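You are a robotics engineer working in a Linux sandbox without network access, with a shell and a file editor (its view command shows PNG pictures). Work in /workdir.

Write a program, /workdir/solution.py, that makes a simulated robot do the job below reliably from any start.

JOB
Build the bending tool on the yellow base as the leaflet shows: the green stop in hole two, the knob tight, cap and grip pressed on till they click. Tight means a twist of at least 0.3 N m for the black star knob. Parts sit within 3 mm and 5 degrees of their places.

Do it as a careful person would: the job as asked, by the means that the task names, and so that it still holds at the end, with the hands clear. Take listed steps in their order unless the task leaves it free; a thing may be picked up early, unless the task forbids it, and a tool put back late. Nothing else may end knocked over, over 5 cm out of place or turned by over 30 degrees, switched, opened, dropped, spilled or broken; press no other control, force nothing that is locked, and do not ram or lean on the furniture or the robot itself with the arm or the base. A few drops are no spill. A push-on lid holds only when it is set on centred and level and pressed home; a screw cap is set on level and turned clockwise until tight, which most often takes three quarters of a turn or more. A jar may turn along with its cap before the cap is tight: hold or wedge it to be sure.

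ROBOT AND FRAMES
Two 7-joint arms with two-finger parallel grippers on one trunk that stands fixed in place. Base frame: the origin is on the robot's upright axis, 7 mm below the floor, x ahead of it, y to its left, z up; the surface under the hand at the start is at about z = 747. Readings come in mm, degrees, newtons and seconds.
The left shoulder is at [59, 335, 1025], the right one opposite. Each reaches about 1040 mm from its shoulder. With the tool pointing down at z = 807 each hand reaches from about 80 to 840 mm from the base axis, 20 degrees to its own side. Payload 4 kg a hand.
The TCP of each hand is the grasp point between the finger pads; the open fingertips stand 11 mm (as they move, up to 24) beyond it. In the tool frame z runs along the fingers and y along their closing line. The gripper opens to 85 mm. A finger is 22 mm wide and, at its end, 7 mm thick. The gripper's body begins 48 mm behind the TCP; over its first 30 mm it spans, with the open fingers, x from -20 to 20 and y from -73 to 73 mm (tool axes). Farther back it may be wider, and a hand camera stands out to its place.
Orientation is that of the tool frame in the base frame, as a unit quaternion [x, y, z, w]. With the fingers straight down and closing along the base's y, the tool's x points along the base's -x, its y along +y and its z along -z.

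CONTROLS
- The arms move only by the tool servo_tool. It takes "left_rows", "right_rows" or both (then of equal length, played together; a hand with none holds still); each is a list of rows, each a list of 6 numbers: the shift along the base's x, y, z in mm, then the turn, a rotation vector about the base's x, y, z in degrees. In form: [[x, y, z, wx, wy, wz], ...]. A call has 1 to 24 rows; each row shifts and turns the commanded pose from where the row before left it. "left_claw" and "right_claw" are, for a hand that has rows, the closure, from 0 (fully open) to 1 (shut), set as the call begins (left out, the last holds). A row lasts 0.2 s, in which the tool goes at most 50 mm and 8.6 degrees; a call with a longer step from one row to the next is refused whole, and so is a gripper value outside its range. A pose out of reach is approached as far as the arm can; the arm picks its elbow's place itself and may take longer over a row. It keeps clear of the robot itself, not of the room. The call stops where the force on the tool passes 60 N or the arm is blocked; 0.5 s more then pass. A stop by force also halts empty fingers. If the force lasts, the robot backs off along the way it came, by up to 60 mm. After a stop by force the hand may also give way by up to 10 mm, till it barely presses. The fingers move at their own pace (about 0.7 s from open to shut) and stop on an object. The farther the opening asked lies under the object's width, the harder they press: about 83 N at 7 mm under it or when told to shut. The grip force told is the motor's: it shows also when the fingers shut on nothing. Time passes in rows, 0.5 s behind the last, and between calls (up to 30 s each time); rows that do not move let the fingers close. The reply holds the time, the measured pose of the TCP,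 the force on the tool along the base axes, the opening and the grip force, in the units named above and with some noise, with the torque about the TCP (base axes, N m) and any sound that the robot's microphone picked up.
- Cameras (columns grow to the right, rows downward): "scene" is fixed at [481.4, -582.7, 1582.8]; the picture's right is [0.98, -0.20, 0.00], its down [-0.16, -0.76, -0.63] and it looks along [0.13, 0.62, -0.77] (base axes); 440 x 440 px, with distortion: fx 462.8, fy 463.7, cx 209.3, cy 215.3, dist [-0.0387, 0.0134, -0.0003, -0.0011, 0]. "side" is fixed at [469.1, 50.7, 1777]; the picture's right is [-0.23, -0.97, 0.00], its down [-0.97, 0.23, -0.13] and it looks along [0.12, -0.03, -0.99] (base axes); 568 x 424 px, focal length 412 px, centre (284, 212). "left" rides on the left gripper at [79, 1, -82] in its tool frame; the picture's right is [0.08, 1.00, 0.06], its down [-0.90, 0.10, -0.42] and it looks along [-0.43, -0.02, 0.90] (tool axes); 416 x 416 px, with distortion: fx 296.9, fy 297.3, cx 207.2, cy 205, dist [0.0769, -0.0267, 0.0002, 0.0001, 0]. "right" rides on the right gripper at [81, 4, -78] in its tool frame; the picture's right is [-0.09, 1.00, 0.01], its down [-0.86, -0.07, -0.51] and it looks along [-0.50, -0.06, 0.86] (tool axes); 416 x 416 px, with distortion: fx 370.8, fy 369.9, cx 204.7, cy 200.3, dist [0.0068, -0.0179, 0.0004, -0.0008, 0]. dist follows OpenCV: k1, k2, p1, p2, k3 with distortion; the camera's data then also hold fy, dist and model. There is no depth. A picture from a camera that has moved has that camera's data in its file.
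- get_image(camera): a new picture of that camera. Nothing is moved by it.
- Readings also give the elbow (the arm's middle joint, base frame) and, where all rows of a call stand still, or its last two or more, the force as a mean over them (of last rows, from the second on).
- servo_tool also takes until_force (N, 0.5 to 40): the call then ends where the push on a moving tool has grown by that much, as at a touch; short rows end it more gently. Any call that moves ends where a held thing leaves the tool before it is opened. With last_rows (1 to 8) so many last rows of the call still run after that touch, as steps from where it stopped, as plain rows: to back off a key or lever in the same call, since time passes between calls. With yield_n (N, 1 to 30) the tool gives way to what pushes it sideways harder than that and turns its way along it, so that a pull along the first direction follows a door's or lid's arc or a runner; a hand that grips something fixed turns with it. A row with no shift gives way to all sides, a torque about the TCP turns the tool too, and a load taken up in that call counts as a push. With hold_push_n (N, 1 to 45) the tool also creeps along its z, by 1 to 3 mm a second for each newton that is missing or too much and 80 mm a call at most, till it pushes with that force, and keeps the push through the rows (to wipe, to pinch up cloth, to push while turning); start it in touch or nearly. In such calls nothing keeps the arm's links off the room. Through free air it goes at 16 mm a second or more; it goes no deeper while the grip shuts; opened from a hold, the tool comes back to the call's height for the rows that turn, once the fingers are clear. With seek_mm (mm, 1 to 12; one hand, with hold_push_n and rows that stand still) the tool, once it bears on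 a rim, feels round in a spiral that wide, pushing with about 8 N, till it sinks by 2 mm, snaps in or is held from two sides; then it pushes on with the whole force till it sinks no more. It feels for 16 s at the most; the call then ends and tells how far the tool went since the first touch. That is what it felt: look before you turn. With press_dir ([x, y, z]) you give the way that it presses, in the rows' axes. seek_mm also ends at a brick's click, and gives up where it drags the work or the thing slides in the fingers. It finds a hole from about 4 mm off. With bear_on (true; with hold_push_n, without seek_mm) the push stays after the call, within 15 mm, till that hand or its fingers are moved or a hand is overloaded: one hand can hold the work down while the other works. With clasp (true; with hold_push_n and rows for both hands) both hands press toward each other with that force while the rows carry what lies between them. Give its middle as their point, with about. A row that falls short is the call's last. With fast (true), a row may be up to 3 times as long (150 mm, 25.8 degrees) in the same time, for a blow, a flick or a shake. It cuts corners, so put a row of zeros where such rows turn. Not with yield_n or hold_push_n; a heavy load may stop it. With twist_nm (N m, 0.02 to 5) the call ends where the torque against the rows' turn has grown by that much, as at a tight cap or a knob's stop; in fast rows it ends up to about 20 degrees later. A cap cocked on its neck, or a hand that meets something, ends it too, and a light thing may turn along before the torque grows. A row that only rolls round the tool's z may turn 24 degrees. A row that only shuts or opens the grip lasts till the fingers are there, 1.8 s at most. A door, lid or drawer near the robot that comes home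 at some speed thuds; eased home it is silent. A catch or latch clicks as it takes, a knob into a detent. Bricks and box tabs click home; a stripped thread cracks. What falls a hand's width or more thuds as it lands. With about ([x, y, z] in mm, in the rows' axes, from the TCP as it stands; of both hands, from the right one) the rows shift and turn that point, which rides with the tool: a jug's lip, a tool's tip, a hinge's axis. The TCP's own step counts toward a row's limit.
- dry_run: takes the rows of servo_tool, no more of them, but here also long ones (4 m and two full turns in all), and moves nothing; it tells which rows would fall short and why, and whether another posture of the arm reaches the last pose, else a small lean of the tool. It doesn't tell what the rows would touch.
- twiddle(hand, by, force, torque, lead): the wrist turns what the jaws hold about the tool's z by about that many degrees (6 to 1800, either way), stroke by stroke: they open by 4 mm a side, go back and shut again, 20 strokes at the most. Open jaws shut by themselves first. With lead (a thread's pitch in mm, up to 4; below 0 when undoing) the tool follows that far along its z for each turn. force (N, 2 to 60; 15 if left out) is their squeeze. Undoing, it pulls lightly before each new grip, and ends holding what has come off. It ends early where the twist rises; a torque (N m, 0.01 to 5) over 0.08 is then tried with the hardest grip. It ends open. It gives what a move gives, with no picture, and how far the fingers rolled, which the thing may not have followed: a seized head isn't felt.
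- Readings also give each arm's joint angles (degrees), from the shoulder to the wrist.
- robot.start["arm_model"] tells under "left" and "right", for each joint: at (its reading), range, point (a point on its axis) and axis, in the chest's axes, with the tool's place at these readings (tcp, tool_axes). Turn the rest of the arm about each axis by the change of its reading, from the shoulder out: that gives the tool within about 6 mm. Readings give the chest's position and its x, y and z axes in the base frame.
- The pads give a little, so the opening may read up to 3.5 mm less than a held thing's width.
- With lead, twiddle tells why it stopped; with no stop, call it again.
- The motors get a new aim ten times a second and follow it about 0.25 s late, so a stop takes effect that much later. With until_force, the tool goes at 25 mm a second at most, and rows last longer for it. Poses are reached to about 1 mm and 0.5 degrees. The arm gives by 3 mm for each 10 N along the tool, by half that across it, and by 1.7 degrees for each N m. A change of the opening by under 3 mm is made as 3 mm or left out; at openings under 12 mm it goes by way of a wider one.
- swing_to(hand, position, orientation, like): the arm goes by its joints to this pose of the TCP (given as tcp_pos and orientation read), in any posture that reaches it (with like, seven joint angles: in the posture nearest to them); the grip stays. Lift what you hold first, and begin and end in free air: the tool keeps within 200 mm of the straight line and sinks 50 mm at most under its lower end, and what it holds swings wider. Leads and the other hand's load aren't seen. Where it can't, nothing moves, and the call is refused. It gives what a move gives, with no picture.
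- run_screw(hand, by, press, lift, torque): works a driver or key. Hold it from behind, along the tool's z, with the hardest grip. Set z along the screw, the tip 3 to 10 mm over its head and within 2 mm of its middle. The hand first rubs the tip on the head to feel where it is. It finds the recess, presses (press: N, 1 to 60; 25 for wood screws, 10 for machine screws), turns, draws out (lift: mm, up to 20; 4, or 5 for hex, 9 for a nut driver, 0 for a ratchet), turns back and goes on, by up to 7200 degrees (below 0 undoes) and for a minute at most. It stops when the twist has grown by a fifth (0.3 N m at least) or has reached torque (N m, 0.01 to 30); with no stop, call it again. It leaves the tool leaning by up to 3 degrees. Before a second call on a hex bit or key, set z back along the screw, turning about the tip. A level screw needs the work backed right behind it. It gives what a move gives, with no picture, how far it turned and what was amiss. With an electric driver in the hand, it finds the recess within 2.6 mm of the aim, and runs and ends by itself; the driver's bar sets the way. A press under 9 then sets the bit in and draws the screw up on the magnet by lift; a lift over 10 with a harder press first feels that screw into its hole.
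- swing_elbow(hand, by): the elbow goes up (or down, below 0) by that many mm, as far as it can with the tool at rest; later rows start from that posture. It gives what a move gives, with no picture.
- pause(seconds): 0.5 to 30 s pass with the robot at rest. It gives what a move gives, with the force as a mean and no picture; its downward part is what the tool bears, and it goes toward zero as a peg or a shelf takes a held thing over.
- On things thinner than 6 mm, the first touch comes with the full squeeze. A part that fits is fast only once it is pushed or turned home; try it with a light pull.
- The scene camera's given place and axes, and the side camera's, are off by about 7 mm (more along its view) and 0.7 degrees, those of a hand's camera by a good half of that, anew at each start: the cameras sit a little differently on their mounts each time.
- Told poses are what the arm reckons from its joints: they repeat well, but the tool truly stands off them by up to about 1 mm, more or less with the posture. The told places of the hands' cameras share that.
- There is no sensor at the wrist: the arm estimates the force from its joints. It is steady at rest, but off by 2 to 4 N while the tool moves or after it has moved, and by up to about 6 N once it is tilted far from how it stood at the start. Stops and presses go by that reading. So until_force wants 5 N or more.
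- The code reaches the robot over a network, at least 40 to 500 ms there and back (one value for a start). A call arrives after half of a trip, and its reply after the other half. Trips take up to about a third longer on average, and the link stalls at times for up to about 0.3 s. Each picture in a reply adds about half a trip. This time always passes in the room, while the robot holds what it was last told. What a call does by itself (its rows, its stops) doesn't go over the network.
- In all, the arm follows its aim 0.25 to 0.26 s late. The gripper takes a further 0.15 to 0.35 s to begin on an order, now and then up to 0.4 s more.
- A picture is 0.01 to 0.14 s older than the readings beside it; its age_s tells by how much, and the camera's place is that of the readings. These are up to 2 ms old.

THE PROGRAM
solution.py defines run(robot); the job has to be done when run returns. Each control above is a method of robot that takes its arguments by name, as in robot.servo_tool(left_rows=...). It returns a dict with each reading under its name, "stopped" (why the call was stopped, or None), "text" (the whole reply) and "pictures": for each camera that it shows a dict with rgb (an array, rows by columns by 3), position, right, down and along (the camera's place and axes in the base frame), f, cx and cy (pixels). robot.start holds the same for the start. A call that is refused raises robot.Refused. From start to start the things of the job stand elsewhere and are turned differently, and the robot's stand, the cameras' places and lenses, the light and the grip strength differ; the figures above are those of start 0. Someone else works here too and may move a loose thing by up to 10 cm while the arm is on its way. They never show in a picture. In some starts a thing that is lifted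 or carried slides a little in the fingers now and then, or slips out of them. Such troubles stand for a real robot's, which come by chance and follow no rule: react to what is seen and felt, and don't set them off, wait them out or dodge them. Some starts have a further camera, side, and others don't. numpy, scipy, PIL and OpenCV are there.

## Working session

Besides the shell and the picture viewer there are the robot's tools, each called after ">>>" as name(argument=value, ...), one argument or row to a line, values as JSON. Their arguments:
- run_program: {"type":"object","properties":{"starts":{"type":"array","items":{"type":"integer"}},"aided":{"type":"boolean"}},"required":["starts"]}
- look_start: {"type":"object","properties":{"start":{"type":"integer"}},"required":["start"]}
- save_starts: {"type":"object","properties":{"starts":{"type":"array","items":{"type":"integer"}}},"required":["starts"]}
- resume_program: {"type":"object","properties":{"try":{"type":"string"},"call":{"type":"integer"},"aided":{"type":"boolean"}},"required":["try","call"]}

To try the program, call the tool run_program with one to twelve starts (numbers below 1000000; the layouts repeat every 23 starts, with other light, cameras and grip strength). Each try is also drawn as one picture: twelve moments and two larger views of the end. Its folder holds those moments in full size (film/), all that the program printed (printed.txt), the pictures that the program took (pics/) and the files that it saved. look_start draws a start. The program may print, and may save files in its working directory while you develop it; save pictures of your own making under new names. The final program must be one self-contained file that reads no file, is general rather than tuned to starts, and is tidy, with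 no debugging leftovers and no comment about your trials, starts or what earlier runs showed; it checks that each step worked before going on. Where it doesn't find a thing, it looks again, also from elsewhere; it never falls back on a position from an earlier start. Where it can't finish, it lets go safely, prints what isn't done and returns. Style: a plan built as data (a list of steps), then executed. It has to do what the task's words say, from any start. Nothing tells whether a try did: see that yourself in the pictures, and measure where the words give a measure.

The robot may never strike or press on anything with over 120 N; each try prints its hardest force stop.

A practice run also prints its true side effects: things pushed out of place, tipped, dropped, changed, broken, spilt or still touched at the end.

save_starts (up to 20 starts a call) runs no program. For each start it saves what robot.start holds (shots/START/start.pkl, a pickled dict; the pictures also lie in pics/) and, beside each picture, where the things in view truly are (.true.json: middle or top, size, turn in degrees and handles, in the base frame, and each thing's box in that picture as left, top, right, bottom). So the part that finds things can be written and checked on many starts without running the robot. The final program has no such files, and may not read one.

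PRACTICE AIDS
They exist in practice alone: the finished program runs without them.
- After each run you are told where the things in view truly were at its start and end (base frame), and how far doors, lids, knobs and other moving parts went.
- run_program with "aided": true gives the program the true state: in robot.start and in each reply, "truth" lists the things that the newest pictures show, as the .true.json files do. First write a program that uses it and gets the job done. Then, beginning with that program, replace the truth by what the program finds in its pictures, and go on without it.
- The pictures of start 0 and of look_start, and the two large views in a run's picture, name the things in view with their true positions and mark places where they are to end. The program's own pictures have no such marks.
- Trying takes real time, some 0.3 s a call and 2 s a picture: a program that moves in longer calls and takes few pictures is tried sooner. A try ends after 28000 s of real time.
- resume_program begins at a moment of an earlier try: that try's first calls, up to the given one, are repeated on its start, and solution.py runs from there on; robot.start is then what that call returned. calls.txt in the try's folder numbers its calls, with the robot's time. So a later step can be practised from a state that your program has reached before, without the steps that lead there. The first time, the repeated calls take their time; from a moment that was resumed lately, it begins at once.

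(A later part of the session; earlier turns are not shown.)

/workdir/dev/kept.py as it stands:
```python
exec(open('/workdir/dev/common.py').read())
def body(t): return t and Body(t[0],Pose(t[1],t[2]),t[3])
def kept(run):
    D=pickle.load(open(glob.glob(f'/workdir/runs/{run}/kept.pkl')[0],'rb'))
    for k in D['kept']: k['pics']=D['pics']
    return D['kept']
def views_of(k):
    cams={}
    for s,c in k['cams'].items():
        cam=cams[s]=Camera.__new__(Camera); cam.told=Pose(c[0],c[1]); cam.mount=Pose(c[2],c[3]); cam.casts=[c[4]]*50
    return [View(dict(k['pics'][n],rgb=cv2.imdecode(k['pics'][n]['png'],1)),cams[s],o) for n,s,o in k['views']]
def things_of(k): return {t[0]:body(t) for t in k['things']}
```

>>> run_program(
  starts=[7,15,16,17,18,19,20,21,22],
  aided=true,
)

```text
start 7: the program ran to its end; ended at 1765 s after 1021 calls; force stops 0; side effects: none; picture: runs/033_start7/film.png
truly, at the start (base frame, mm): bar stop middle [487.0, 86.0, 779.0], turned -52.0 degrees; thrust ring middle [764.0, 149.0, 756.0], turned 72.0 degrees; bending lever middle [816.0, -120.0, 780.0], turned -93.0 degrees; forming die middle [508.0, -353.0, 756.0], turned -6.0 degrees; thick washer middle [604.0, 236.0, 755.0], turned 57.0 degrees; roller pin middle [532.0, -82.0, 768.0], turned 31.0 degrees; steel roller middle [514.0, -155.0, 754.0], turned 160.0 degrees; black star knob middle [757.0, -241.0, 756.0], turned 10.0 degrees; pin cap middle [625.0, -223.0, 751.0], turned 70.0 degrees; lever grip middle [810.0, 56.0, 757.0], turned -129.0 degrees; twisted baluster middle [623.0, -515.0, 835.0], turned -53.0 degrees; plain baluster middle [670.0, -481.0, 835.0], turned -53.0 degrees; plain baluster middle [577.0, -550.0, 835.0],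 turned -53.0 degrees; bar stand middle [623.0, -515.0, 759.0], turned -53.0 degrees
truly, at the end (base frame, mm): bar stop middle [659.0, -16.0, 785.0], turned -31.0 degrees; thrust ring middle [666.0, -72.0, 768.0], turned -19.0 degrees; bending lever middle [660.0, -159.0, 804.0], turned -94.0 degrees; forming die middle [666.0, -72.0, 808.0], turned -3.0 degrees; thick washer middle [666.0, -72.0, 824.0], turned 88.0 degrees; roller pin middle [663.0, -127.0, 805.0], turned 18.0 degrees; steel roller middle [663.0, -127.0, 809.0], turned 141.0 degrees; black star knob middle [666.0, -72.0, 840.0], turned -156.0 degrees; pin cap middle [663.0, -127.0, 828.0], turned 27.0 degrees; lever grip middle [654.0, -254.0, 830.0], turned -48.0 degrees; plain baluster middle [577.0, -550.0, 835.0], turned -53.0 degrees; twisted baluster middle [623.0, -515.0, 835.0], turned -53.0 degrees; plain baluster middle [670.0, -481.0, 835.0], turned -53.0 degrees; head rail middle [513.0, -733.0, 763.0], turned -34.0 degrees; bar stand middle [623.0, -515.0, 759.0], turned -53.0 degrees; rail rest middle [513.0, -733.0, 751.0], turned -34.0 degrees
the lever does not sit on its seat
the grip has slipped in the fingers
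The bending tool is built.

start 15: the program ran to its end; ended at 1323 s after 793 calls; force stops 0; side effects: none; picture: runs/033_start15/film.png
truly, at the start (base frame, mm): bar stop middle [464.0, 263.0, 766.0], turned -104.0 degrees; thrust ring middle [685.0, 351.0, 745.0], turned -47.0 degrees; bending lever middle [781.0, 55.0, 761.0], turned -69.0 degrees; forming die middle [615.0, 240.0, 745.0], turned -173.0 degrees; thick washer middle [521.0, 372.0, 744.0], turned 79.0 degrees; roller pin middle [697.0, 460.0, 756.0], turned -154.0 degrees; steel roller middle [683.0, -78.0, 743.0], turned -118.0 degrees; black star knob middle [696.0, 191.0, 745.0], turned -96.0 degrees; pin cap middle [686.0, 10.0, 741.0], turned -124.0 degrees; lever grip middle [476.0, 142.0, 746.0], turned -31.0 degrees; pin holder middle [603.0, 361.0, 742.0], turned -97.0 degrees; plain baluster middle [647.0, -257.0, 825.0], turned -102.0 degrees; twisted baluster middle [704.0, -269.0, 825.0], turned -102.0 degrees
truly, at the end (base frame, mm): bar stop middle [624.0, 177.0, 772.0], turned -80.0 degrees; thrust ring middle [635.0, 127.0, 757.0], turned -58.0 degrees; bending lever middle [639.0, 48.0, 788.0], turned -87.0 degrees; forming die middle [635.0, 126.0, 793.0], turned -151.0 degrees; thick washer middle [636.0, 126.0, 807.0], turned 92.0 degrees; roller pin middle [637.0, 77.0, 789.0], turned -168.0 degrees; steel roller middle [637.0, 78.0, 794.0], turned -140.0 degrees; black star knob middle [635.0, 126.0, 821.0], turned 111.0 degrees; pin cap middle [638.0, 77.0, 810.0], turned 155.0 degrees; lever grip middle [643.0, -39.0, 812.0], turned 105.0 degrees; head rail middle [561.0, -538.0, 752.0], turned -99.0 degrees; rail rest middle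 [561.0, -538.0, 741.0], turned -99.0 degrees; pin holder middle [603.0, 361.0, 742.0], turned -97.0 degrees; plain baluster middle [647.0, -257.0, 825.0], turned -102.0 degrees
The bending tool is built.

start 16: the program ran to its end; ended at 1526 s after 895 calls; force stops 0; side effects: none; picture: runs/033_start16/film.png
truly, at the start (base frame, mm): bar stop middle [544.0, 267.0, 779.0], turned 50.0 degrees; thrust ring middle [817.0, 266.0, 758.0], turned -65.0 degrees; bending lever middle [784.0, -109.0, 779.0], turned -107.0 degrees; forming die middle [409.0, 125.0, 758.0], turned -93.0 degrees; thick washer middle [656.0, 231.0, 757.0], turned 97.0 degrees; roller pin middle [629.0, -117.0, 769.0], turned 175.0 degrees; steel roller middle [500.0, -55.0, 756.0], turned -136.0 degrees; black star knob middle [690.0, -324.0, 758.0], turned -180.0 degrees; pin cap middle [679.0, -252.0, 753.0], turned 20.0 degrees; lever grip middle [528.0, 160.0, 759.0], turned -139.0 degrees; pin holder middle [736.0, 248.0, 755.0], turned -78.0 degrees; plain baluster middle [574.0, -440.0, 838.0], turned -76.0 degrees; twisted baluster middle [630.0, -426.0, 838.0], turned -76.0 degrees; lever rest middle [747.0, -94.0, 755.0], turned -81.0 degrees; plain baluster middle [686.0, -412.0, 838.0], turned -76.0 degrees
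truly, at the end (base frame, mm): bar stop middle [627.0, 54.0, 784.0], turned -64.0 degrees; thrust ring middle [636.0, 3.0, 769.0], turned -84.0 degrees; bending lever middle [636.0, -77.0, 801.0], turned -90.0 degrees; forming die middle [636.0, 2.0, 806.0], turned -68.0 degrees; thick washer middle [637.0, 2.0, 820.0], turned 30.0 degrees; roller pin middle [636.0, -47.0, 802.0], turned -105.0 degrees; steel roller middle [636.0, -48.0, 807.0], turned -155.0 degrees; black star knob middle [636.0, 2.0, 834.0], turned 163.0 degrees; pin cap middle [636.0, -48.0, 823.0], turned 125.0 degrees; lever grip middle [635.0, -164.0, 826.0], turned -162.0 degrees; plain baluster middle [574.0, -440.0, 838.0], turned -76.0 degrees; twisted baluster middle [630.0, -426.0, 838.0], turned -76.0 degrees; head rail middle [536.0, -714.0, 765.0], turned -111.0 degrees; rail rest middle [536.0, -714.0, 754.0], turned -111.0 degrees; plain baluster middle [686.0, -412.0, 838.0], turned -76.0 degrees; bar stand middle [630.0, -426.0, 762.0], turned -76.0 degrees
The bending tool is built.

start 17: the program ran to its end; ended at 1189 s after 859 calls; force stops 0; side effects: none; picture: runs/033_start17/film.png
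truly, at the start (base frame, mm): bar stop middle [451.0, 137.0, 769.0], turned -45.0 degrees; thrust ring middle [746.0, 354.0, 749.0], turned 43.0 degrees; bending lever middle [753.0, -72.0, 762.0], turned -157.0 degrees; forming die middle [449.0, -97.0, 749.0], turned -104.0 degrees; thick washer middle [583.0, 330.0, 748.0], turned 92.0 degrees; roller pin middle [462.0, 262.0, 760.0], turned 147.0 degrees; steel roller middle [825.0, -173.0, 747.0], turned 179.0 degrees; black star knob middle [589.0, 410.0, 749.0], turned -47.0 degrees; pin cap middle [767.0, -213.0, 744.0], turned 74.0 degrees; lever grip middle [620.0, -38.0, 750.0], turned -12.0 degrees; plain baluster middle [656.0, -230.0, 829.0], turned -124.0 degrees; twisted baluster middle [703.0, -263.0, 829.0], turned -124.0 degrees; plain baluster middle [751.0, -296.0, 829.0], turned -124.0 degrees; pin holder middle [664.0, 342.0, 746.0], turned -82.0 degrees; bar stand middle [703.0, -263.0, 753.0], turned -124.0 degrees; lever rest middle [768.0, 113.0, 746.0], turned 124.0 degrees
truly, at the end (base frame, mm): bar stop middle [451.0, 137.0, 769.0], turned -45.0 degrees; thrust ring middle [642.0, 99.0, 760.0], turned -67.0 degrees; bending lever middle [574.0, 57.0, 799.0], turned -147.0 degrees; forming die middle [449.0, -97.0, 749.0], turned -104.0 degrees; thick washer middle [583.0, 330.0, 748.0], turned 92.0 degrees; roller pin middle [462.0, 262.0, 760.0], turned 147.0 degrees; steel roller middle [825.0, -173.0, 747.0], turned 179.0 degrees; black star knob middle [589.0, 410.0, 749.0], turned -47.0 degrees; pin cap middle [767.0, -213.0, 744.0], turned 74.0 degrees; lever grip middle [407.0, 19.0, 750.0], turned 173.0 degrees; head rail middle [625.0, -547.0, 755.0], turned -101.0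 degrees; rail rest middle [625.0, -547.0, 744.0], turned -101.0 degrees
the right hand was stopped (stopped in row 15 (right hand): the held thing left the tool; the commanded pose is now the measured one)
the lever was not found
the lever was not found
the lever was not found
the lever was not found
the lever was not found
Not done: fit the lever, fit the die, fit the washer, screw the knob, fit the pin, fit the roller, press the cap, press the grip, fit the stop, straighten the lever

start 18: the program ran to its end; ended at 1509 s after 903 calls; force stops 0; side effects: none; picture: runs/033_start18/film.png
truly, at the start (base frame, mm): bar stop middle [649.0, 282.0, 773.0], turned 0.0 degrees; thrust ring middle [709.0, 179.0, 750.0], turned -63.0 degrees; bending lever middle [765.0, -36.0, 774.0], turned -81.0 degrees; forming die middle [461.0, -108.0, 750.0], turned 152.0 degrees; thick washer middle [544.0, 94.0, 749.0], turned 133.0 degrees; roller pin middle [455.0, 103.0, 762.0], turned -57.0 degrees; steel roller middle [694.0, -289.0, 748.0], turned -29.0 degrees; black star knob middle [341.0, 58.0, 750.0], turned 101.0 degrees; pin cap middle [620.0, -191.0, 745.0], turned 52.0 degrees; lever grip middle [684.0, -153.0, 751.0], turned -26.0 degrees; plain baluster middle [554.0, -432.0, 828.0], turned -126.0 degrees; pin holder middle [626.0, 137.0, 746.0], turned -63.0 degrees; twisted baluster middle [601.0, -467.0, 828.0], turned -126.0 degrees
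truly, at the end (base frame, mm): bar stop middle [582.0, 11.0, 780.0], turned 9.0 degrees; thrust ring middle [596.0, -45.0, 763.0], turned -174.0 degrees; bending lever middle [603.0, -133.0, 798.0], turned -86.0 degrees; forming die middle [596.0, -45.0, 803.0], turned 126.0 degrees; thick washer middle [597.0, -45.0, 819.0], turned 136.0 degrees; roller pin middle [601.0, -100.0, 800.0], turned -46.0 degrees; steel roller middle [601.0, -101.0, 804.0], turned 97.0 degrees; black star knob middle [596.0, -45.0, 835.0], turned 71.0 degrees; pin cap middle [601.0, -101.0, 823.0], turned 12.0 degrees; lever grip middle [611.0, -230.0, 826.0], turned 171.0 degrees; plain baluster middle [554.0, -432.0, 828.0], turned -126.0 degrees; twisted baluster middle [601.0, -467.0, 828.0], turned -126.0 degrees; plain baluster middle [648.0, -501.0, 828.0], turned -126.0 degrees; head rail middle [535.0, -674.0, 756.0], turned -84.0 degrees; rail rest middle [535.0, -674.0, 745.0], turned -84.0 degrees; bar stand middle [601.0, -467.0, 752.0], turned -126.0 degrees
The bending tool is built.

start 19: the program ran to its end; ended at 1367 s after 854 calls; force stops 0; side effects: none; picture: runs/033_start19/film.png
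truly, at the start (base frame, mm): bar stop middle [552.0, -109.0, 772.0], turned -132.0 degrees; thrust ring middle [848.0, 170.0, 749.0], turned -26.0 degrees; bending lever middle [805.0, -92.0, 773.0], turned -106.0 degrees; forming die middle [701.0, -176.0, 749.0], turned -3.0 degrees; thick washer middle [689.0, 254.0, 748.0], turned 48.0 degrees; roller pin middle [522.0, 75.0, 761.0], turned 131.0 degrees; steel roller middle [474.0, -49.0, 747.0], turned 176.0 degrees; black star knob middle [618.0, -277.0, 749.0], turned 31.0 degrees; pin cap middle [375.0, -215.0, 744.0], turned -43.0 degrees; lever grip middle [689.0, -304.0, 750.0], turned -155.0 degrees; plain baluster middle [654.0, -405.0, 828.0], turned -40.0 degrees; twisted baluster middle [617.0, -449.0, 828.0], turned -40.0 degrees; plain baluster middle [580.0, -494.0, 828.0], turned -40.0 degrees; bar stand middle [617.0, -449.0, 752.0], turned -40.0 degrees
truly, at the end (base frame, mm): bar stop middle [648.0, 24.0, 778.0], turned 143.0 degrees; thrust ring middle [653.0, -32.0, 762.0], turned -95.0 degrees; bending lever middle [645.0, -117.0, 796.0], turned -95.0 degrees; forming die middle [653.0, -32.0, 800.0], turned 21.0 degrees; thick washer middle [653.0, -32.0, 816.0], turned 83.0 degrees; roller pin middle [648.0, -85.0, 797.0], turned 138.0 degrees; steel roller middle [648.0, -86.0, 802.0], turned 153.0 degrees; black star knob middle [653.0, -32.0, 831.0], turned -174.0 degrees; pin cap middle [648.0, -86.0, 819.0], turned 20.0 degrees; lever grip middle [637.0, -210.0, 822.0], turned 97.0 degrees; plain baluster middle [580.0, -494.0, 828.0], turned -40.0 degrees; twisted baluster middle [617.0, -449.0, 828.0], turned -40.0 degrees; head rail middle [452.0, -668.0, 756.0],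 turned -83.0 degrees; rail rest middle [452.0, -668.0, 744.0], turned -83.0 degrees; plain baluster middle [654.0, -405.0, 828.0], turned -40.0 degrees; bar stand middle [617.0, -449.0, 752.0], turned -40.0 degrees
The bending tool is built.

start 20: the program ran to its end; ended at 1354 s after 756 calls; force stops 0; side effects: none; picture: runs/033_start20/film.png
truly, at the start (base frame, mm): bar stop middle [428.0, 210.0, 769.0], turned -168.0 degrees; thrust ring middle [662.0, 214.0, 748.0], turned 75.0 degrees; bending lever middle [711.0, -49.0, 770.0], turned -86.0 degrees; forming die middle [490.0, 150.0, 748.0], turned -75.0 degrees; thick washer middle [498.0, 257.0, 747.0], turned -111.0 degrees; roller pin middle [597.0, 340.0, 759.0], turned 136.0 degrees; steel roller middle [721.0, -315.0, 746.0], turned 83.0 degrees; black star knob middle [514.0, -127.0, 748.0], turned -77.0 degrees; pin cap middle [653.0, -202.0, 743.0], turned -12.0 degrees; lever grip middle [736.0, 116.0, 749.0], turned 97.0 degrees; plain baluster middle [611.0, -327.0, 827.0], turned -142.0 degrees; pin holder middle [580.0, 236.0, 744.0], turned -105.0 degrees; twisted baluster middle [647.0, -372.0, 827.0], turned -142.0 degrees; plain baluster middle [683.0, -418.0, 827.0], turned -142.0 degrees; bar stand middle [647.0, -372.0, 751.0], turned -142.0 degrees; lever rest middle [719.0, -51.0, 745.0], turned -79.0 degrees
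truly, at the end (base frame, mm): bar stop middle [568.0, 62.0, 775.0], turned 91.0 degrees; thrust ring middle [578.0, 10.0, 759.0], turned 60.0 degrees; bending lever middle [578.0, -70.0, 792.0], turned -89.0 degrees; forming die middle [577.0, 10.0, 796.0], turned -49.0 degrees; thick washer middle [578.0, 10.0, 811.0], turned -133.0 degrees; roller pin middle [578.0, -41.0, 793.0], turned 103.0 degrees; steel roller middle [578.0, -41.0, 797.0], turned 103.0 degrees; black star knob middle [577.0, 10.0, 825.0], turned 154.0 degrees; pin cap middle [578.0, -41.0, 814.0], turned 66.0 degrees; lever grip middle [579.0, -159.0, 816.0], turned -146.0 degrees; head rail middle [487.0, -628.0, 754.0], turned -129.0 degrees; rail rest middle [487.0, -628.0, 743.0], turned -129.0 degrees; twisted baluster middle [647.0, -372.0, 827.0], turned -142.0 degrees; plain baluster middle [683.0, -418.0, 827.0], turned -142.0 degrees; plain baluster middle [611.0, -327.0, 827.0], turned -142.0 degrees; bar stand middle [647.0, -372.0, 751.0], turned -142.0 degrees
The bending tool is built.

start 21: the program ran to its end; ended at 1451 s after 831 calls; force stops 0; side effects: none; picture: runs/033_start21/film.png
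truly, at the start (base frame, mm): bar stop middle [607.0, 83.0, 782.0], turned 81.0 degrees; thrust ring middle [763.0, 194.0, 759.0], turned -110.0 degrees; bending lever middle [798.0, -127.0, 783.0], turned -95.0 degrees; forming die middle [724.0, 64.0, 759.0], turned -16.0 degrees; thick washer middle [590.0, 256.0, 758.0], turned -95.0 degrees; roller pin middle [520.0, 62.0, 771.0], turned 100.0 degrees; steel roller middle [725.0, -48.0, 757.0], turned 131.0 degrees; black star knob middle [449.0, -256.0, 759.0], turned -116.0 degrees; pin cap middle [551.0, -153.0, 754.0], turned 50.0 degrees; lever grip middle [454.0, -59.0, 760.0], turned 91.0 degrees; plain baluster middle [648.0, -394.0, 837.0], turned -51.0 degrees; twisted baluster middle [603.0, -430.0, 837.0], turned -51.0 degrees; plain baluster middle [557.0, -466.0, 837.0], turned -51.0 degrees; pin holder middle [676.0, 225.0, 755.0], turned -110.0 degrees
truly, at the end (base frame, mm): bar stop middle [622.0, 19.0, 788.0], turned -27.0 degrees; thrust ring middle [630.0, -38.0, 772.0], turned -133.0 degrees; bending lever middle [626.0, -126.0, 807.0], turned -92.0 degrees; forming die middle [629.0, -38.0, 811.0], turned -60.0 degrees; thick washer middle [629.0, -39.0, 827.0], turned 169.0 degrees; roller pin middle [627.0, -93.0, 808.0], turned 170.0 degrees; steel roller middle [628.0, -94.0, 813.0], turned -175.0 degrees; black star knob middle [629.0, -38.0, 843.0], turned -21.0 degrees; pin cap middle [627.0, -94.0, 831.0], turned 137.0 degrees; lever grip middle [623.0, -222.0, 833.0], turned 88.0 degrees; plain baluster middle [557.0, -466.0, 837.0], turned -51.0 degrees; twisted baluster middle [603.0, -430.0, 837.0], turned -51.0 degrees; head rail middle [496.0, -684.0, 764.0],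 turned -128.0 degrees; rail rest middle [496.0, -684.0, 753.0], turned -128.0 degrees; plain baluster middle [648.0, -394.0, 837.0], turned -51.0 degrees; bar stand middle [603.0, -430.0, 761.0], turned -51.0 degrees
the die is no longer where it was
The bending tool is built.

start 22: the program ran to its end; ended at 1473 s after 850 calls; force stops 0; side effects: none; picture: runs/033_start22/film.png
truly, at the start (base frame, mm): bar stop middle [760.0, 231.0, 778.0], turned -162.0 degrees; thrust ring middle [659.0, 225.0, 757.0], turned 44.0 degrees; bending lever middle [762.0, -125.0, 779.0], turned -108.0 degrees; forming die middle [733.0, 116.0, 757.0], turned -13.0 degrees; thick washer middle [516.0, 127.0, 756.0], turned -53.0 degrees; roller pin middle [842.0, 238.0, 768.0], turned 16.0 degrees; steel roller middle [552.0, -258.0, 755.0], turned -4.0 degrees; black star knob middle [492.0, 40.0, 757.0], turned 180.0 degrees; pin cap middle [468.0, -199.0, 752.0], turned 92.0 degrees; lever grip middle [669.0, -106.0, 758.0], turned 28.0 degrees; plain baluster middle [605.0, -422.0, 836.0], turned -57.0 degrees; twisted baluster middle [557.0, -454.0, 836.0], turned -57.0 degrees; plain baluster middle [508.0, -486.0, 836.0], turned -57.0 degrees; bar stand middle [557.0, -454.0, 760.0], turned -57.0 degrees; lever rest middle [766.0, -158.0, 754.0], turned -100.0 degrees
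truly, at the end (base frame, mm): bar stop middle [760.0, 231.0, 778.0], turned -162.0 degrees; thrust ring middle [607.0, -33.0, 768.0], turned -29.0 degrees; bending lever middle [628.0, -114.0, 810.0], turned -81.0 degrees; forming die middle [733.0, 116.0, 757.0], turned -13.0 degrees; thick washer middle [516.0, 127.0, 756.0], turned -53.0 degrees; roller pin middle [842.0, 238.0, 768.0], turned 16.0 degrees; steel roller middle [552.0, -258.0, 755.0], turned -4.0 degrees; black star knob middle [492.0, 40.0, 757.0], turned 180.0 degrees; pin cap middle [468.0, -199.0, 752.0], turned 92.0 degrees; lever grip middle [669.0, -106.0, 758.0], turned 28.0 degrees; plain baluster middle [508.0, -486.0, 836.0], turned -57.0 degrees; twisted baluster middle [557.0, -454.0, 836.0], turned -57.0 degrees; plain baluster middle [605.0, -422.0, 836.0], turned -57.0 degrees; head rail middle [436.0, -686.0, 763.0], turned -48.0 degrees; rail rest middle [436.0, -686.0, 752.0], turned -48.0 degrees; bar stand middle [557.0, -454.0, 760.0], turned -57.0 degrees
the lever does not sit on its seat
the lever was not found
the lever was not found
the lever was not found
the lever was not found
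the lever was not found
Not done: fit the lever, fit the die, fit the washer, screw the knob, fit the pin, fit the roller, press the cap, press the grip, fit the stop, straighten the lever
```

```bash
cd /workdir && for s in 17 22 7; do echo == $s; sed -n '/== step 1 /,$p' runs/033_start$s/log.txt | grep -v -E "parked|track" | head -$([ $s = 17 ] && echo 32 || echo 24) | cut -c1-200; done
```

```text
== 17
[136 235s] == step 1 lever
[143 244s] locate grip [586.93 -30.79 750.72] [0.07 0.2  1.01] 0.80 [0.66] err [-0.1  0.4  0.7] tilt 90
[143 244s] aside grip inf left cost 2.51 pick yaw -12 slant 12 [612.  32.  28.  46.  42.] place [540.  23. 750.] yaw -120 slant 12 [574.  37.   4.  48. -87.]
[155 271s]    shut -0.10 23.20 24.30 13.6 [0.36 0.8  0.  ] 0.55 err [-0.7  0.5 -0.2] tilt 90
[159 276s]    hold -0.01 -0.01 0.60 23.20 -2.10 err [-0.4  0.3 -0.4] tilt 90
[172 302s] locate grip [542.29  22.81 750.48] [ 1.63 -0.93  0.64] 0.73 [0.64] err [-0.5  0.7  0.4] tilt 90
[182 317s] locate lever [826.49 -40.81 739.01] [-0.03 -0.15 -0.14] 0.75 [0.75] err [-0.   0.6 -0.3] tilt 5
[182 317s] fit lever right cost 1.89 pick yaw 23 slant 25 [608.  31.  27.  30. -16.] place [641.  99. 764.] yaw 97 slant 20 [658.  29.   5.  59.  76.]
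[198 346s]    shut -0.86 34.40 34.12 79.9 [ 0.23 -0.89  0.  ] 0.64 err [-0.1 -0.7 -0.3] tilt 5
[202 351s]    hold 0.02 -0.05 0.71 34.40 -3.20 err [ 0.1 -0.2 -0.8] tilt 5
[207 357s]    hold 0.17 -0.05 0.64 34.40 -3.40 err [-0.   0.6 -0.6] tilt 1
[207 357s]    sight [ 0.14 -0.12  0.52] 0.68 1.00
[208 359s]    hover [-0.36 -0.5   0.29] [-0.14 -0.12 -0.1 ]
[210 360s]    hold 0.12 -0.05 0.64 34.40 -2.00 err [ 0.3 -0.1 -0.1] tilt 1
[210 360s]    sight [ 0.01 -0.37  0.76] 0.70 1.00
[211 362s]    hover [0.48 0.13 0.06] [0.35 0.06 0.01]
[213 363s]    hold 0.15 -0.05 0.65 34.40 -2.20 err [-0.2  0.5 -0.1] tilt 1
[213 363s]    sight [ 0.21 -0.09  0.4 ] 0.69 1.00
[214 366s]    hover [-0.27 -0.79 -0.32] [ 0.25  0.14 -0.06]
[215 369s] !! stopped stopped in row 15 (right hand): the held thing left the tool; the commanded pose is now the measured one [651.1, 18.5, 817.6] [2.3, 0.5, -1.0] [-0.14, 0.53, 0.15] [1.3, 75.5, -70
[215 369s] SETBACK the right hand was stopped (stopped in row 15 (right hand): the held thing left the tool; the commanded pose is now the measured one) 
[219 378s] == step 1 lever
[226 391s] inspect lever [ 0.57  0.26 45.7 ] -66.40 0.33 0.31 err [-3.3  0.5 12. ] tilt 30
[354 554s] SETBACK the lever was not found 
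[358 563s] == step 1 lever
[365 577s] inspect lever [-0.15 -0.21 46.27] -69.25 0.34 0.29 err [-5.4  2.7 16.1] tilt 30
[479 712s] SETBACK the lever was not found 
[483 723s] == step 1 lever
[490 735s] inspect lever [-0.29  0.03 45.6 ] -66.58 0.33 0.30 err [-4.2  0.5 14.5] tilt 30
[604 868s] SETBACK the lever was not found 
[608 877s] == step 1 lever
[615 891s] inspect lever [-1.4  -1.78 46.05] -67.65 0.30 0.25 err [-6.   1.7 23.5] tilt 30
== 22
[135 283s] == step 1 lever
[142 295s] locate knob [491.4   39.86 744.51] [-0.76 -0.16 -0.58] 0.75 [0.71] err [-0.6 -0.1 -0.6] tilt 0
[149 307s] locate roller [ 550.75 -258.17  744.76] [-1.11 -0.45 -0.04] 0.63 [0.7] err [-1.2 -0.2 -0.4] tilt 0
[156 321s] locate grip [ 636.76 -124.19  757.81] [-0.95 -0.92 -0.44] 0.78 [0.72] err [-0.9 -1.3 -0.2] tilt 90
[166 343s] locate lever [790.35 -49.04 748.83] [ 3.81 -2.16  0.63] 0.50 [0.64] err [-2.9 -0.3 -0.6] tilt 0
[166 343s] fit lever right cost 1.60 pick yaw 78 slant 24 [614.  32.   6.  34.  61.] place [607. -33. 773.] yaw 86 slant 20 [551.  43.   6.  43.  77.]
[179 374s]    shut -0.54 36.50 36.08 51.0 [-0.17 -0.12 -0.  ] 0.63 err [-2.6  0.5 -0.6] tilt 0
[183 381s]    hold 0.02 0.07 0.67 36.50 -5.70 err [-0.3 -2.7  0.4] tilt 0
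[188 389s]    hold 0.02 0.07 0.65 36.50 -4.00 err [-0.6 -3.1  0.4] tilt 14
[188 389s]    sight [ 0.56 -0.16  0.51] 0.67 1.00
[189 392s]    hover [0.01 0.23 0.03] [-0.01  0.04  0.26]
[191 393s]    hold 0.06 0.07 0.66 36.50 -3.90 err [-0.4 -2.7  0.6] tilt 14
[191 393s]    sight [ 0.53 -0.13  0.47] 0.69 1.00
[192 396s]    hover [-0.04 -0.05 -0.74] [-0.01  0.04  0.26]
[194 397s]    hold 0.02 0.07 0.66 36.50 -2.80 err [ 0.1 -2.6  0.2] tilt 14
[194 397s]    sight [ 0.58 -0.02  0.64] 0.69 0.95
[195 400s]    hover [ 0.04  0.31 -0.04] [ 0.   -0.07 -0.01]
[196 405s]    poke 0 26.03 [-0.09 -0.76 26.03] [ 0.  -0.1  0.3]
[205 422s] inspect lever [ 0.64  2.34 16.19] 14.69 0.36 0.38 err [-2.3 -1.1 -6.9] tilt 33
[205 422s] SETBACK the lever does not sit on its seat 
[209 432s] == step 1 lever
[216 446s] inspect lever [-1.42  0.77 15.06] 15.59 0.28 0.27 err [ -2.9  -2.9 -11.8] tilt 33
[344 652s] SETBACK the lever was not found 
[348 663s] == step 1 lever
== 7
[135 233s] == step 1 lever
[142 244s] locate knob [ 756.25 -240.77  742.38] [-0.32  0.02 -0.55] 0.80 [0.76] err [-0.8  0.2 -1.2] tilt 0
[149 254s] locate pin [531.3  -81.9  743.99] [-0.37 -0.01 -0.89] 0.60 [0.62] err [-0.7  0.1  0.4] tilt 0
[156 267s] locate cap [ 624.85 -223.42  742.8 ] [-0.21 -0.45 -0.14] 0.67 [0.8] err [-0.2 -0.4 -0.9] tilt 0
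[156 267s] aside cap inf right cost 0.30 pick yaw 78 slant 0 [579.  37.  19.  52.  53.] place [ 587. -218.  744.] yaw -30 slant 0 [544.  41.  21.  47. -58.]
[170 303s]    shut -0.10 22.20 22.85 33.4 [-0.23 -0.22  0.  ] 0.54 err [ 0.3 -0.2  0.1] tilt 0
[174 308s]    hold -0.12 -0.00 0.61 22.20 -2.50 err [0.6 0.9 0.4] tilt 0
[187 334s] locate cap [ 587.56 -217.22  744.94] [-0.41  1.54  1.32] 0.55 [0.77] err [0.6 0.8 1.2] tilt 0
[197 350s] locate lever [820.21 -33.63 747.35] [ 0.11 -0.01 -0.36] 0.67 [0.78] err [-0.3  0.3 -0.3] tilt 0
[197 350s] aside lever inf right cost 3.72 pick yaw -3 slant 32 [597.  34.  52.  28. -54.] place [445. 268. 745.] yaw -13 slant 32 [ 467.   43.   75.   47. -139.]
[209 372s]    shut -0.56 12.50 12.46 33.5 [-0.48  0.01  0.  ] 0.82 err [-0.5 -0.3 -0.3] tilt 0
[213 377s]    hold 0.07 -0.00 0.59 12.50 -7.60 err [ 0.3  0.1 -1. ] tilt 1
[233 422s] locate lever [441.7  269.66 745.27] [-3.29  1.1  -1.37] 0.70 [0.76] err [0.3 0.2 0.4] tilt 5
[233 422s] fit lever right cost 0.08 pick yaw 81 slant 5 [616.  34.  16.  54.  18.] place [666. -72. 773.] yaw 87 slant 0 [634.  34.  17.  64.  61.]
[245 442s]    shut -0.69 37.80 37.91 33.7 [-0.02 -0.02  0.  ] 0.57 err [ 0.7 -0.5  0.4] tilt 5
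[249 447s]    hold -0.14 -0.11 0.65 37.80 -7.80 err [ 0.2  0.3 -0.3] tilt 5
[254 456s]    hold -0.05 -0.11 0.66 37.80 -7.20 err [-0.   0.8 -1. ] tilt 0
[254 456s]    sight [0.28 0.03 0.62] 0.63 0.70
[255 458s]    hover [ 0.58 -0.05  0.12] [-0.08 -0.11 -0.  ]
[257 460s]    hold -0.05 -0.11 0.65 37.80 -6.70 err [0.  0.4 0. ] tilt 0
[257 460s]    sight [ 0.22 -0.18  0.46] 0.66 0.69
[258 461s]    hover [-0.33 -0.05  0.28] [-0.08 -0.11 -0.  ]
[260 463s]    hold -0.14 -0.11 0.66 37.80 -6.80 err [-0.4 -0.2 -0.1] tilt 0
[260 463s]    sight [-0.05 -0.15  0.43] 0.65 0.69
```

```bash
cd /workdir && ls runs/033_start17/film | head -20; python - <<'E'
import cv2,numpy as np,glob
ims=[cv2.imread(f'/workdir/runs/033_start{s}/film.png') for s in (17,22)]
print([i.shape for i in ims])
h=ims[0].shape[0]
cv2.imwrite('/workdir/pics/m.png',np.vstack([i[int(h*0.56):] for i in ims]))
E
```

```text
00_0s.png
01_38s.png
02_73s.png
03_117s.png
04_192s.png
05_287s.png
06_400s.png
07_550s.png
08_762s.png
09_890s.png
10_1043s.png
11_1189s.png
[(1000, 1280, 3), (1000, 1280, 3)]
```

View /workdir/pics/m.png

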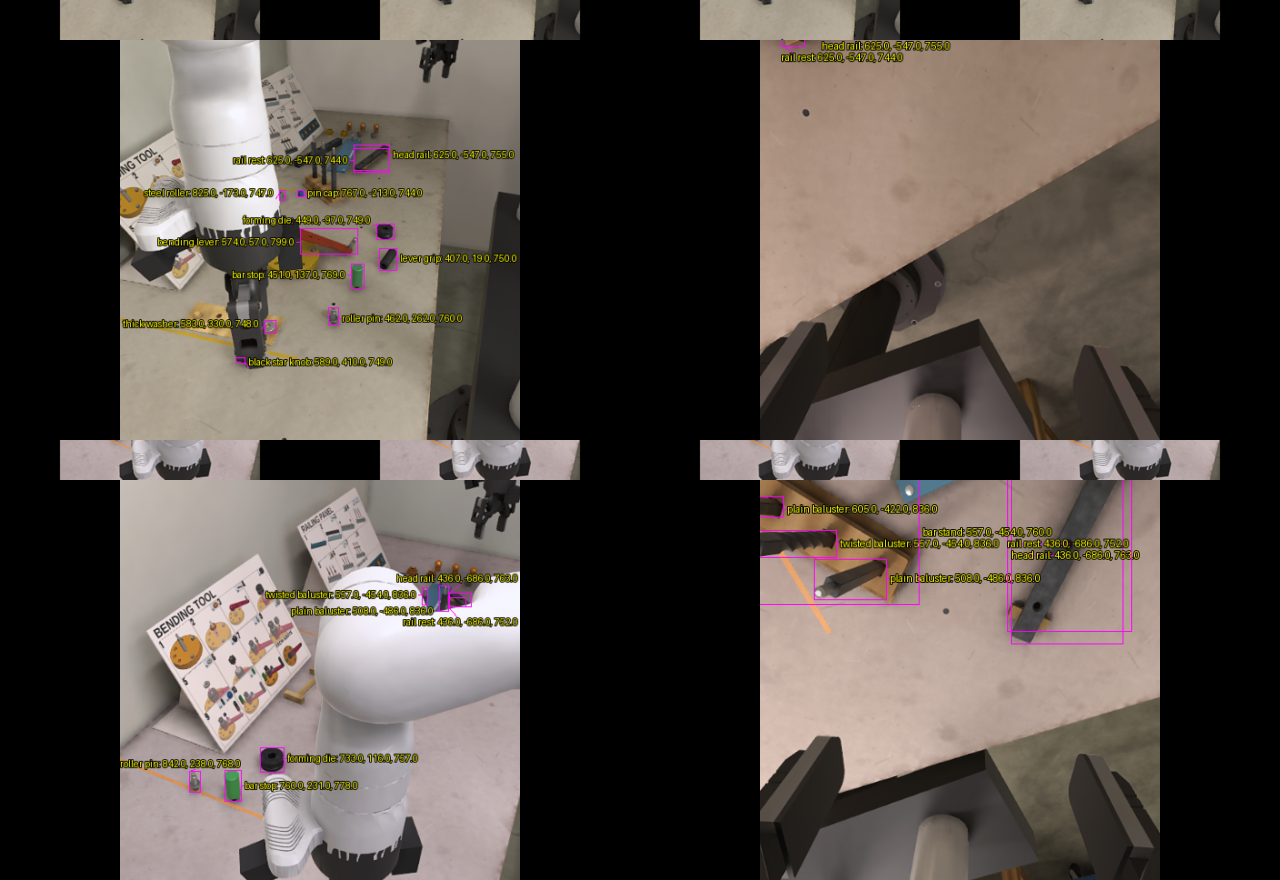

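```bash
cd /workdir && export OMP_NUM_THREADS=1 && cat dev/see.py && python dev/see.py 033_start22,033_start17 'locate_lever|inspect_lever@2(05|26)' full 400 4; sed -n '/== step 1 /,$p' runs/033_start7/log.txt | grep -v -E "parked|track" | sed -n 25,30p | cut -c1-200
```

```text
# see.py run regex [pad|full] [size] [cols]: overlays for the kept views whose tag matches
exec(open('/workdir/dev/kept.py').read())
import re
a=sys.argv+[None]*4; ims=[]
for run in a[1].split(','):
  for k in kept(run):
    if re.search(a[2],f"{k['tag']}@{k['call']}"):
        for v in views_of(k):
            b=body(k['body']); ims.append(label(draw([b] if b else list(things_of(k).values()),v,int(a[4] or 300),None if a[3]=='full' or not b else int(a[3] or 25)),f"{run[-2:]} {k['tag']}@{k['call']}"))
show(ims,int(a[5] or 6))
[261 465s]    hover [-0.14  0.74 -0.21] [ 0.17  0.12 -0.  ]
[262 469s]    poke 0 31.17 [ 0.75 -1.6  31.17] [-0.1 -3.2 -6.8]
[271 484s] inspect lever [ 0.06  0.59 48.46] 0.17 0.66 0.72 err [0.5 0.1 1.3] tilt 13
[271 484s] SETBACK the lever does not sit on its seat 
[275 493s] UNWIND right [-13.5  18.   25.7  83.6  -7.7  80.    9.5]
[276 496s] == step 1 lever
```

View /workdir/pics/m.png

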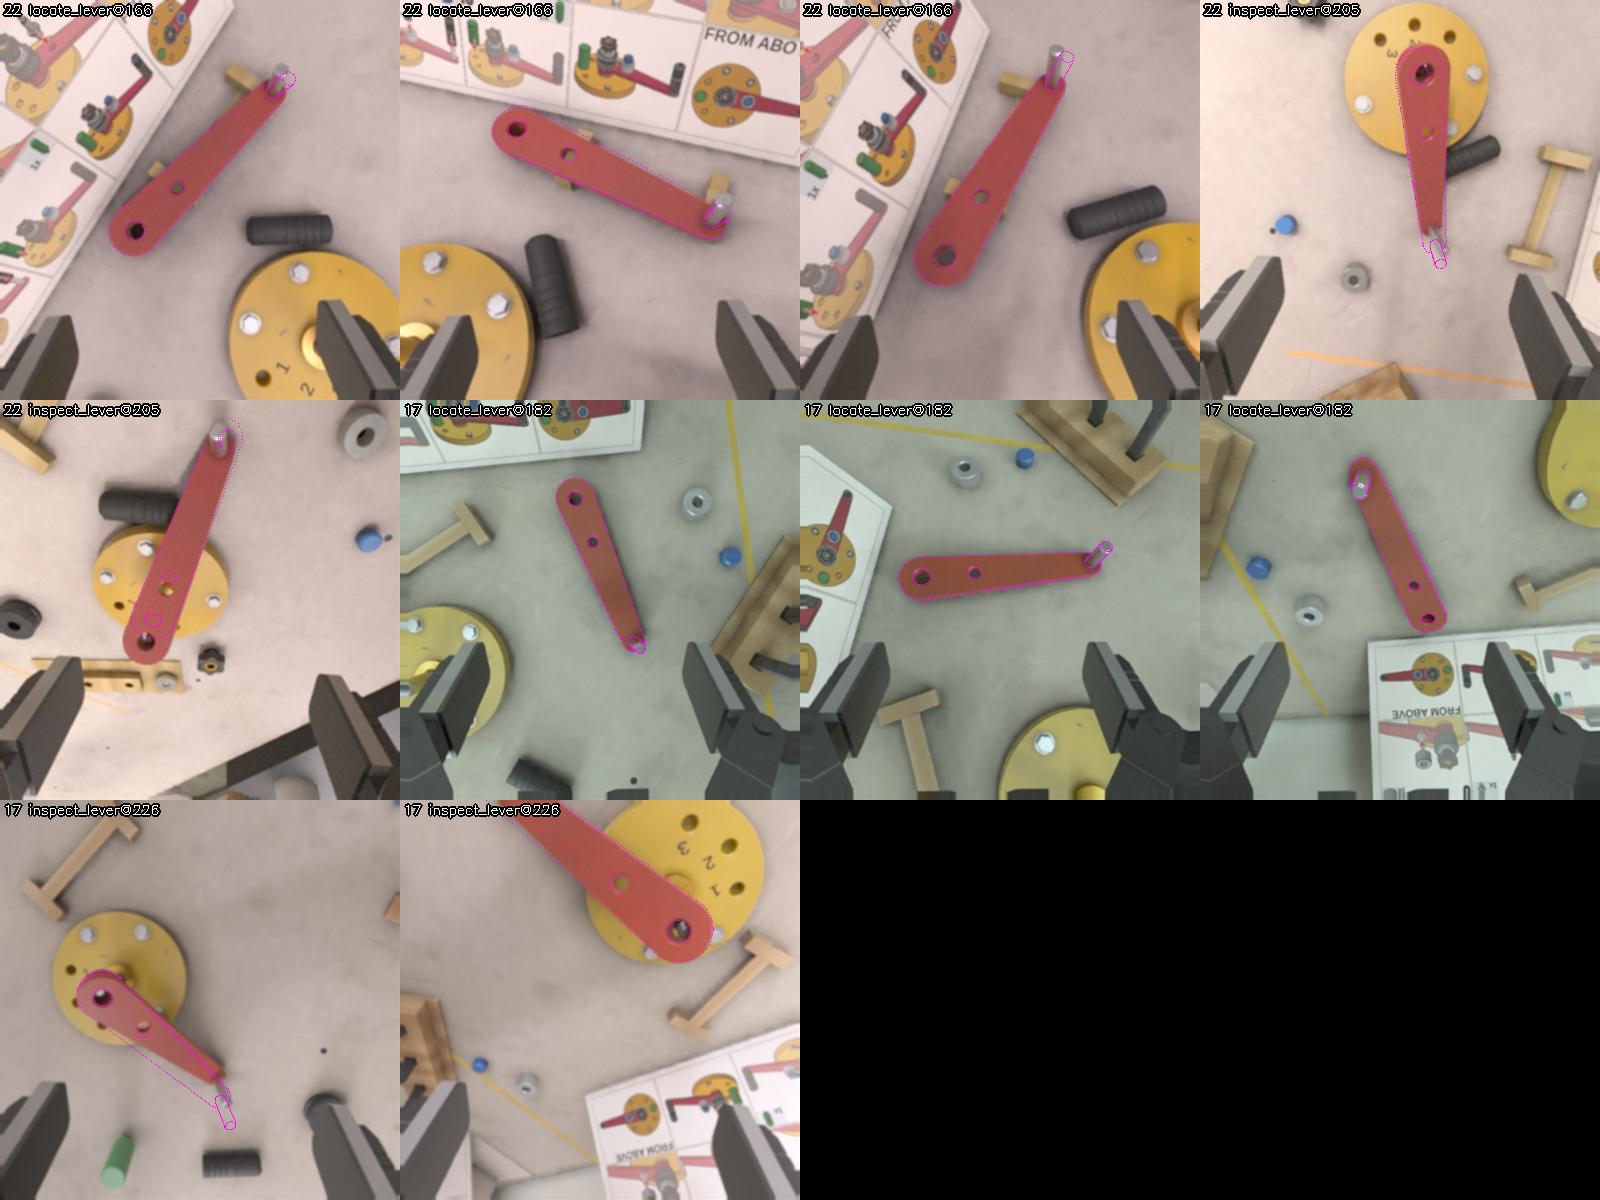

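```bash
cd /workdir && export OMP_NUM_THREADS=1 && for r in runs/025_start{1,11,12} runs/032_start14 runs/033_start7; do echo == $r; grep -E "^\[[0-9]+ [0-9]+s\] (fit|aside) |SETBACK|SLID|thud|found" $r/log.txt | grep -B1 -A1 -E "SETBACK|thud" | cut -c1-130; done; for s in 7 15 16 17 18 19 20 21; do echo == $s; sed -n '/fit lever/,/== step 2/p' runs/033_start$s/log.txt | grep -E "hover|poke|heel|inspect" | grep -B1 -E "poke|heel|inspect" | cut -c1-100| grep -v '^--'; done
```

```text
== runs/025_start1
[199 392s] fit die left cost 0.14 pick yaw -72 slant 0 [548.  39.  21.  47. -66.] place [651.  54. 786.] yaw -93 slant 0 [662.  30
[216 424s] SETBACK the left hand was stopped (stopped in row 4 (left hand): the held thing left the tool; the commanded pose is no
[234 463s] found die [604.57 385.2  735.34] 0.00 0.73 err [ 0.6  0.2 -0.8] tilt 0
--
[333 632s] fit knob left cost 0.09 pick yaw -27 slant 0 [618.  33.  18.  58.  30.] place [651.  54. 823.] yaw 12 slant 0 [671.  33
[346 653s] SETBACK the left hand was stopped (stopped in row 6 (left hand): the held thing left the tool; the commanded pose is no
[365 698s] found knob [ 490.1  -104.51  734.91] 0.00 0.68 err [ 0.1 -0.5 -1.2] tilt 0
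--
[700 1351s] fit grip right cost 2.65 pick yaw 104 slant 30 [638.  26.  41.  78.  41.] place [ 688. -116.  784.] yaw -49 slant 59 [
[717 1409s] SETBACK the right hand was stopped (stopped in row 8 (right hand): the held thing left the tool; the commanded pose is
[735 1447s] found grip [ 575.98 -119.12  749.3 ] 90.00 0.78 err [ 0.2 -0.7  0.3] tilt 90
== runs/025_start11
[723 1194s] fit grip left cost 2.25 pick yaw -179 slant 42 [663.  18.  68.  57. -76.] place [ 649. -196.  780.] yaw -82 slant 47 [
[738 1235s] SETBACK the left hand was stopped (stopped in row 2 (left hand): the held thing left the tool; the commanded pose is n
[743 1241s]    SLID
[759 1276s] fit grip left cost 2.23 pick yaw 180 slant 42 [665.  18.  68.  57. -78.] place [ 649. -196.  780.] yaw -82 slant 47 [6
[780 1325s] SETBACK the lever cannot be made out on its post
[802 1374s] fit grip left cost 2.39 pick yaw -179 slant 42 [667.  18.  68.  57. -77.] place [ 649. -196.  780.] yaw 7 slant 48 [67
[823 1423s] SETBACK the lever cannot be made out on its post
[844 1469s] fit grip left cost 2.58 pick yaw 0 slant 54 [653.  15.  84.  61. 119.] place [ 649. -196.  780.] yaw 173 slant 36 [ 65
== runs/025_start12
[200 369s] fit lever right cost 1.12 pick yaw 73 slant 16 [596.  35.  38.  48.  35.] place [649. -79. 765.] yaw 79 slant 10 [641. 
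[213 394s] SETBACK the right hand was stopped (stopped in row 7 (right hand): the held thing left the tool; the commanded pose is 
[232 436s] found lever [ 737.5  -177.65  743.58] 16.75 0.68 err [-0.1  0.7 -0. ] tilt 17
--
[732 1349s] fit grip left cost 2.86 pick yaw 143 slant 42 [655.  20.  25.  23. 122.] place [ 618. -241.  785.] yaw -86 slant 47 [6
[757 1405s] SETBACK the lever cannot be made out on its post
[780 1454s] fit grip left cost 2.40 pick yaw 180 slant 42 [644.  22.  69.  58. -71.] place [ 618. -241.  785.] yaw 3 slant 48 [676
== runs/032_start14
[139 250s] aside grip inf right cost 2.76 pick yaw 104 slant 12 [632.  29.  31.  63.  67.] place [ 558. -248.  745.] yaw -0 slant 
[157 293s] !! heard thud, thud
[157 293s] SETBACK the right hand was stopped (stopped in row 13 (right hand): the held thing left the tool; the commanded pose is
[175 327s] found grip [ 412.56 -298.9   745.31] 90.00 0.66 err [ 0.2 -0.2  0.3] tilt 90
--
[221 418s] fit lever right cost 0.10 pick yaw 101 slant 5 [586.  36.  16.  48.  33.] place [625. -40. 761.] yaw 89 slant 0 [607.  
[254 475s] SETBACK the lever does not sit on its seat 
[258 483s] fit lever right cost 0.12 pick yaw 89 slant 13 [587.  41.   3.  53.  72.] place [625. -40. 761.] yaw 89 slant 0 [607.  
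[299 551s] fit die right cost 0.12 pick yaw -16 slant 0 [534.  40.  22.  44. -73.] place [625. -40. 784.] yaw -16 slant 0 [645.  3
[304 560s] SETBACK the die is no longer where it was 
[321 595s] found die [409.98 -52.1  731.61] 0.00 0.72 err [-0.  -0.1  0.1] tilt 0
== runs/033_start7
[233 422s] fit lever right cost 0.08 pick yaw 81 slant 5 [616.  34.  16.  54.  18.] place [666. -72. 773.] yaw 87 slant 0 [634.  3
[271 484s] SETBACK the lever does not sit on its seat 
[290 521s] fit lever right cost 0.17 pick yaw 87 slant 12 [624.  38.   3.  61.  73.] place [666. -72. 773.] yaw 87 slant 0 [634.  
--
[780 1363s] fit grip right cost 3.24 pick yaw 50 slant 42 [646.  22.  24.  21.  56.] place [ 653. -254.  795.] yaw -124 slant 49 [
[796 1399s] SETBACK the grip has slipped in the fingers 
[813 1437s] found grip [819.39 106.53 756.76] 90.00 0.66 err [ 0.4  0.2 -0.2] tilt 90
== 7
[261 465s]    hover [-0.14  0.74 -0.21] [ 0.17  0.12 -0.  ]
[262 469s]    poke 0 31.17 [ 0.75 -1.6  31.17] [-0.1 -3.2 -6.8]
[271 484s] inspect lever [ 0.06  0.59 48.46] 0.17 0.66 0.72 err [0.5 0.1 1.3] tilt 13
[316 557s]    hover [-0.08  0.09  0.35] [-0.13  0.03 -0.29]
[317 562s]    poke 0 15.93 [-0.    0.17 15.93] [ 0.5  0.2 -4.9]
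[326 576s] inspect lever [-0.37  0.43 16.19] 0.38 0.62 0.68 err [0.5 0.1 0.1] tilt 1
[332 596s]    heel 16.19 -1.25 [ -0.59  -0.71 -16.74] [-0.5 -1.4  1.8] left -92.84 24.00
[341 611s] inspect lever [ 0.12  0.69 -0.66] -0.60 0.62 0.69 err [-0.7  0.7 -0.3] tilt 1
== 15
[205 347s]    hover [-0.74  0.02  0.08] [-0.19 -0.22  0.11]
[208 354s]    poke 0 -1.37 [-0.22 -0.26 -1.27] [-0.5 -3.4 -9. ]
[217 371s] inspect lever [-0.1   0.18  0.32] 0.43 0.68 0.71 err [-0.2 -0.   0.7] tilt 1
== 16
[250 428s]    hover [ 0.48 -0.09 -0.39] [-0.16  0.23  0.  ]
[253 436s]    poke 0 -0.89 [ 0.01  0.12 -0.39] [-0.6  0.2 -2.8]
[262 452s] inspect lever [-0.41  0.71 -0.19] -0.10 0.70 0.70 err [-0.3  0.6 -1. ] tilt 1
== 17
[214 366s]    hover [-0.27 -0.79 -0.32] [ 0.25  0.14 -0.06]
[226 391s] inspect lever [ 0.57  0.26 45.7 ] -66.40 0.33 0.31 err [-3.3  0.5 12. ] tilt 30
[365 577s] inspect lever [-0.15 -0.21 46.27] -69.25 0.34 0.29 err [-5.4  2.7 16.1] tilt 30
[490 735s] inspect lever [-0.29  0.03 45.6 ] -66.58 0.33 0.30 err [-4.2  0.5 14.5] tilt 30
[615 891s] inspect lever [-1.4  -1.78 46.05] -67.65 0.30 0.25 err [-6.   1.7 23.5] tilt 30
[740 1044s] inspect lever [ 0.79  0.47 46.78] -66.92 0.33 0.33 err [-3.3  1.2  9.3] tilt 30
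== 18
[299 524s]    hover [ 0.38 -0.57 -0.73] [0.02 0.06 0.01]
[302 532s]    poke 0 -1.59 [ 0.16 -0.52 -1.59] [ 0.6 -1.3  0.7]
[311 547s] inspect lever [-1.17  0.42 -0.27] -0.49 0.69 0.70 err [-0.7  0.1 -0.8] tilt 1
== 19
[271 447s]    hover [0.16 0.73 0.16] [-0.08  0.05  0.11]
[274 455s]    poke 0 -1.30 [ 0.01 -0.23 -0.9 ] [-0.2 -1.1 -6.4]
[283 468s] inspect lever [0.3  0.52 0.48] 0.33 0.70 0.69 err [ 1.2  0.4 -0.2] tilt 1
== 20
[191 350s]    hover [-0.11  0.33  0.04] [ 0.04  0.36 -0.31]
[193 357s]    poke 0 -2.48 [-0.07 -0.18 -2.48] [-0.5 -2.   1.4]
[202 373s] inspect lever [-0.42  0.43  0.25] -0.02 0.71 0.74 err [ 0.7 -0.3  0.6] tilt 1
== 21
[263 465s]    hover [0.19 0.63 0.25] [-0.03  0.22 -0.29]
[266 472s]    poke 0 -1.77 [ 0.32 -0.22 -1.67] [ 1.3 -0.8 -3.1]
[275 487s] inspect lever [0.07 0.62 0.42] 0.15 0.66 0.68 err [0.6 1.3 0.4] tilt 1
```

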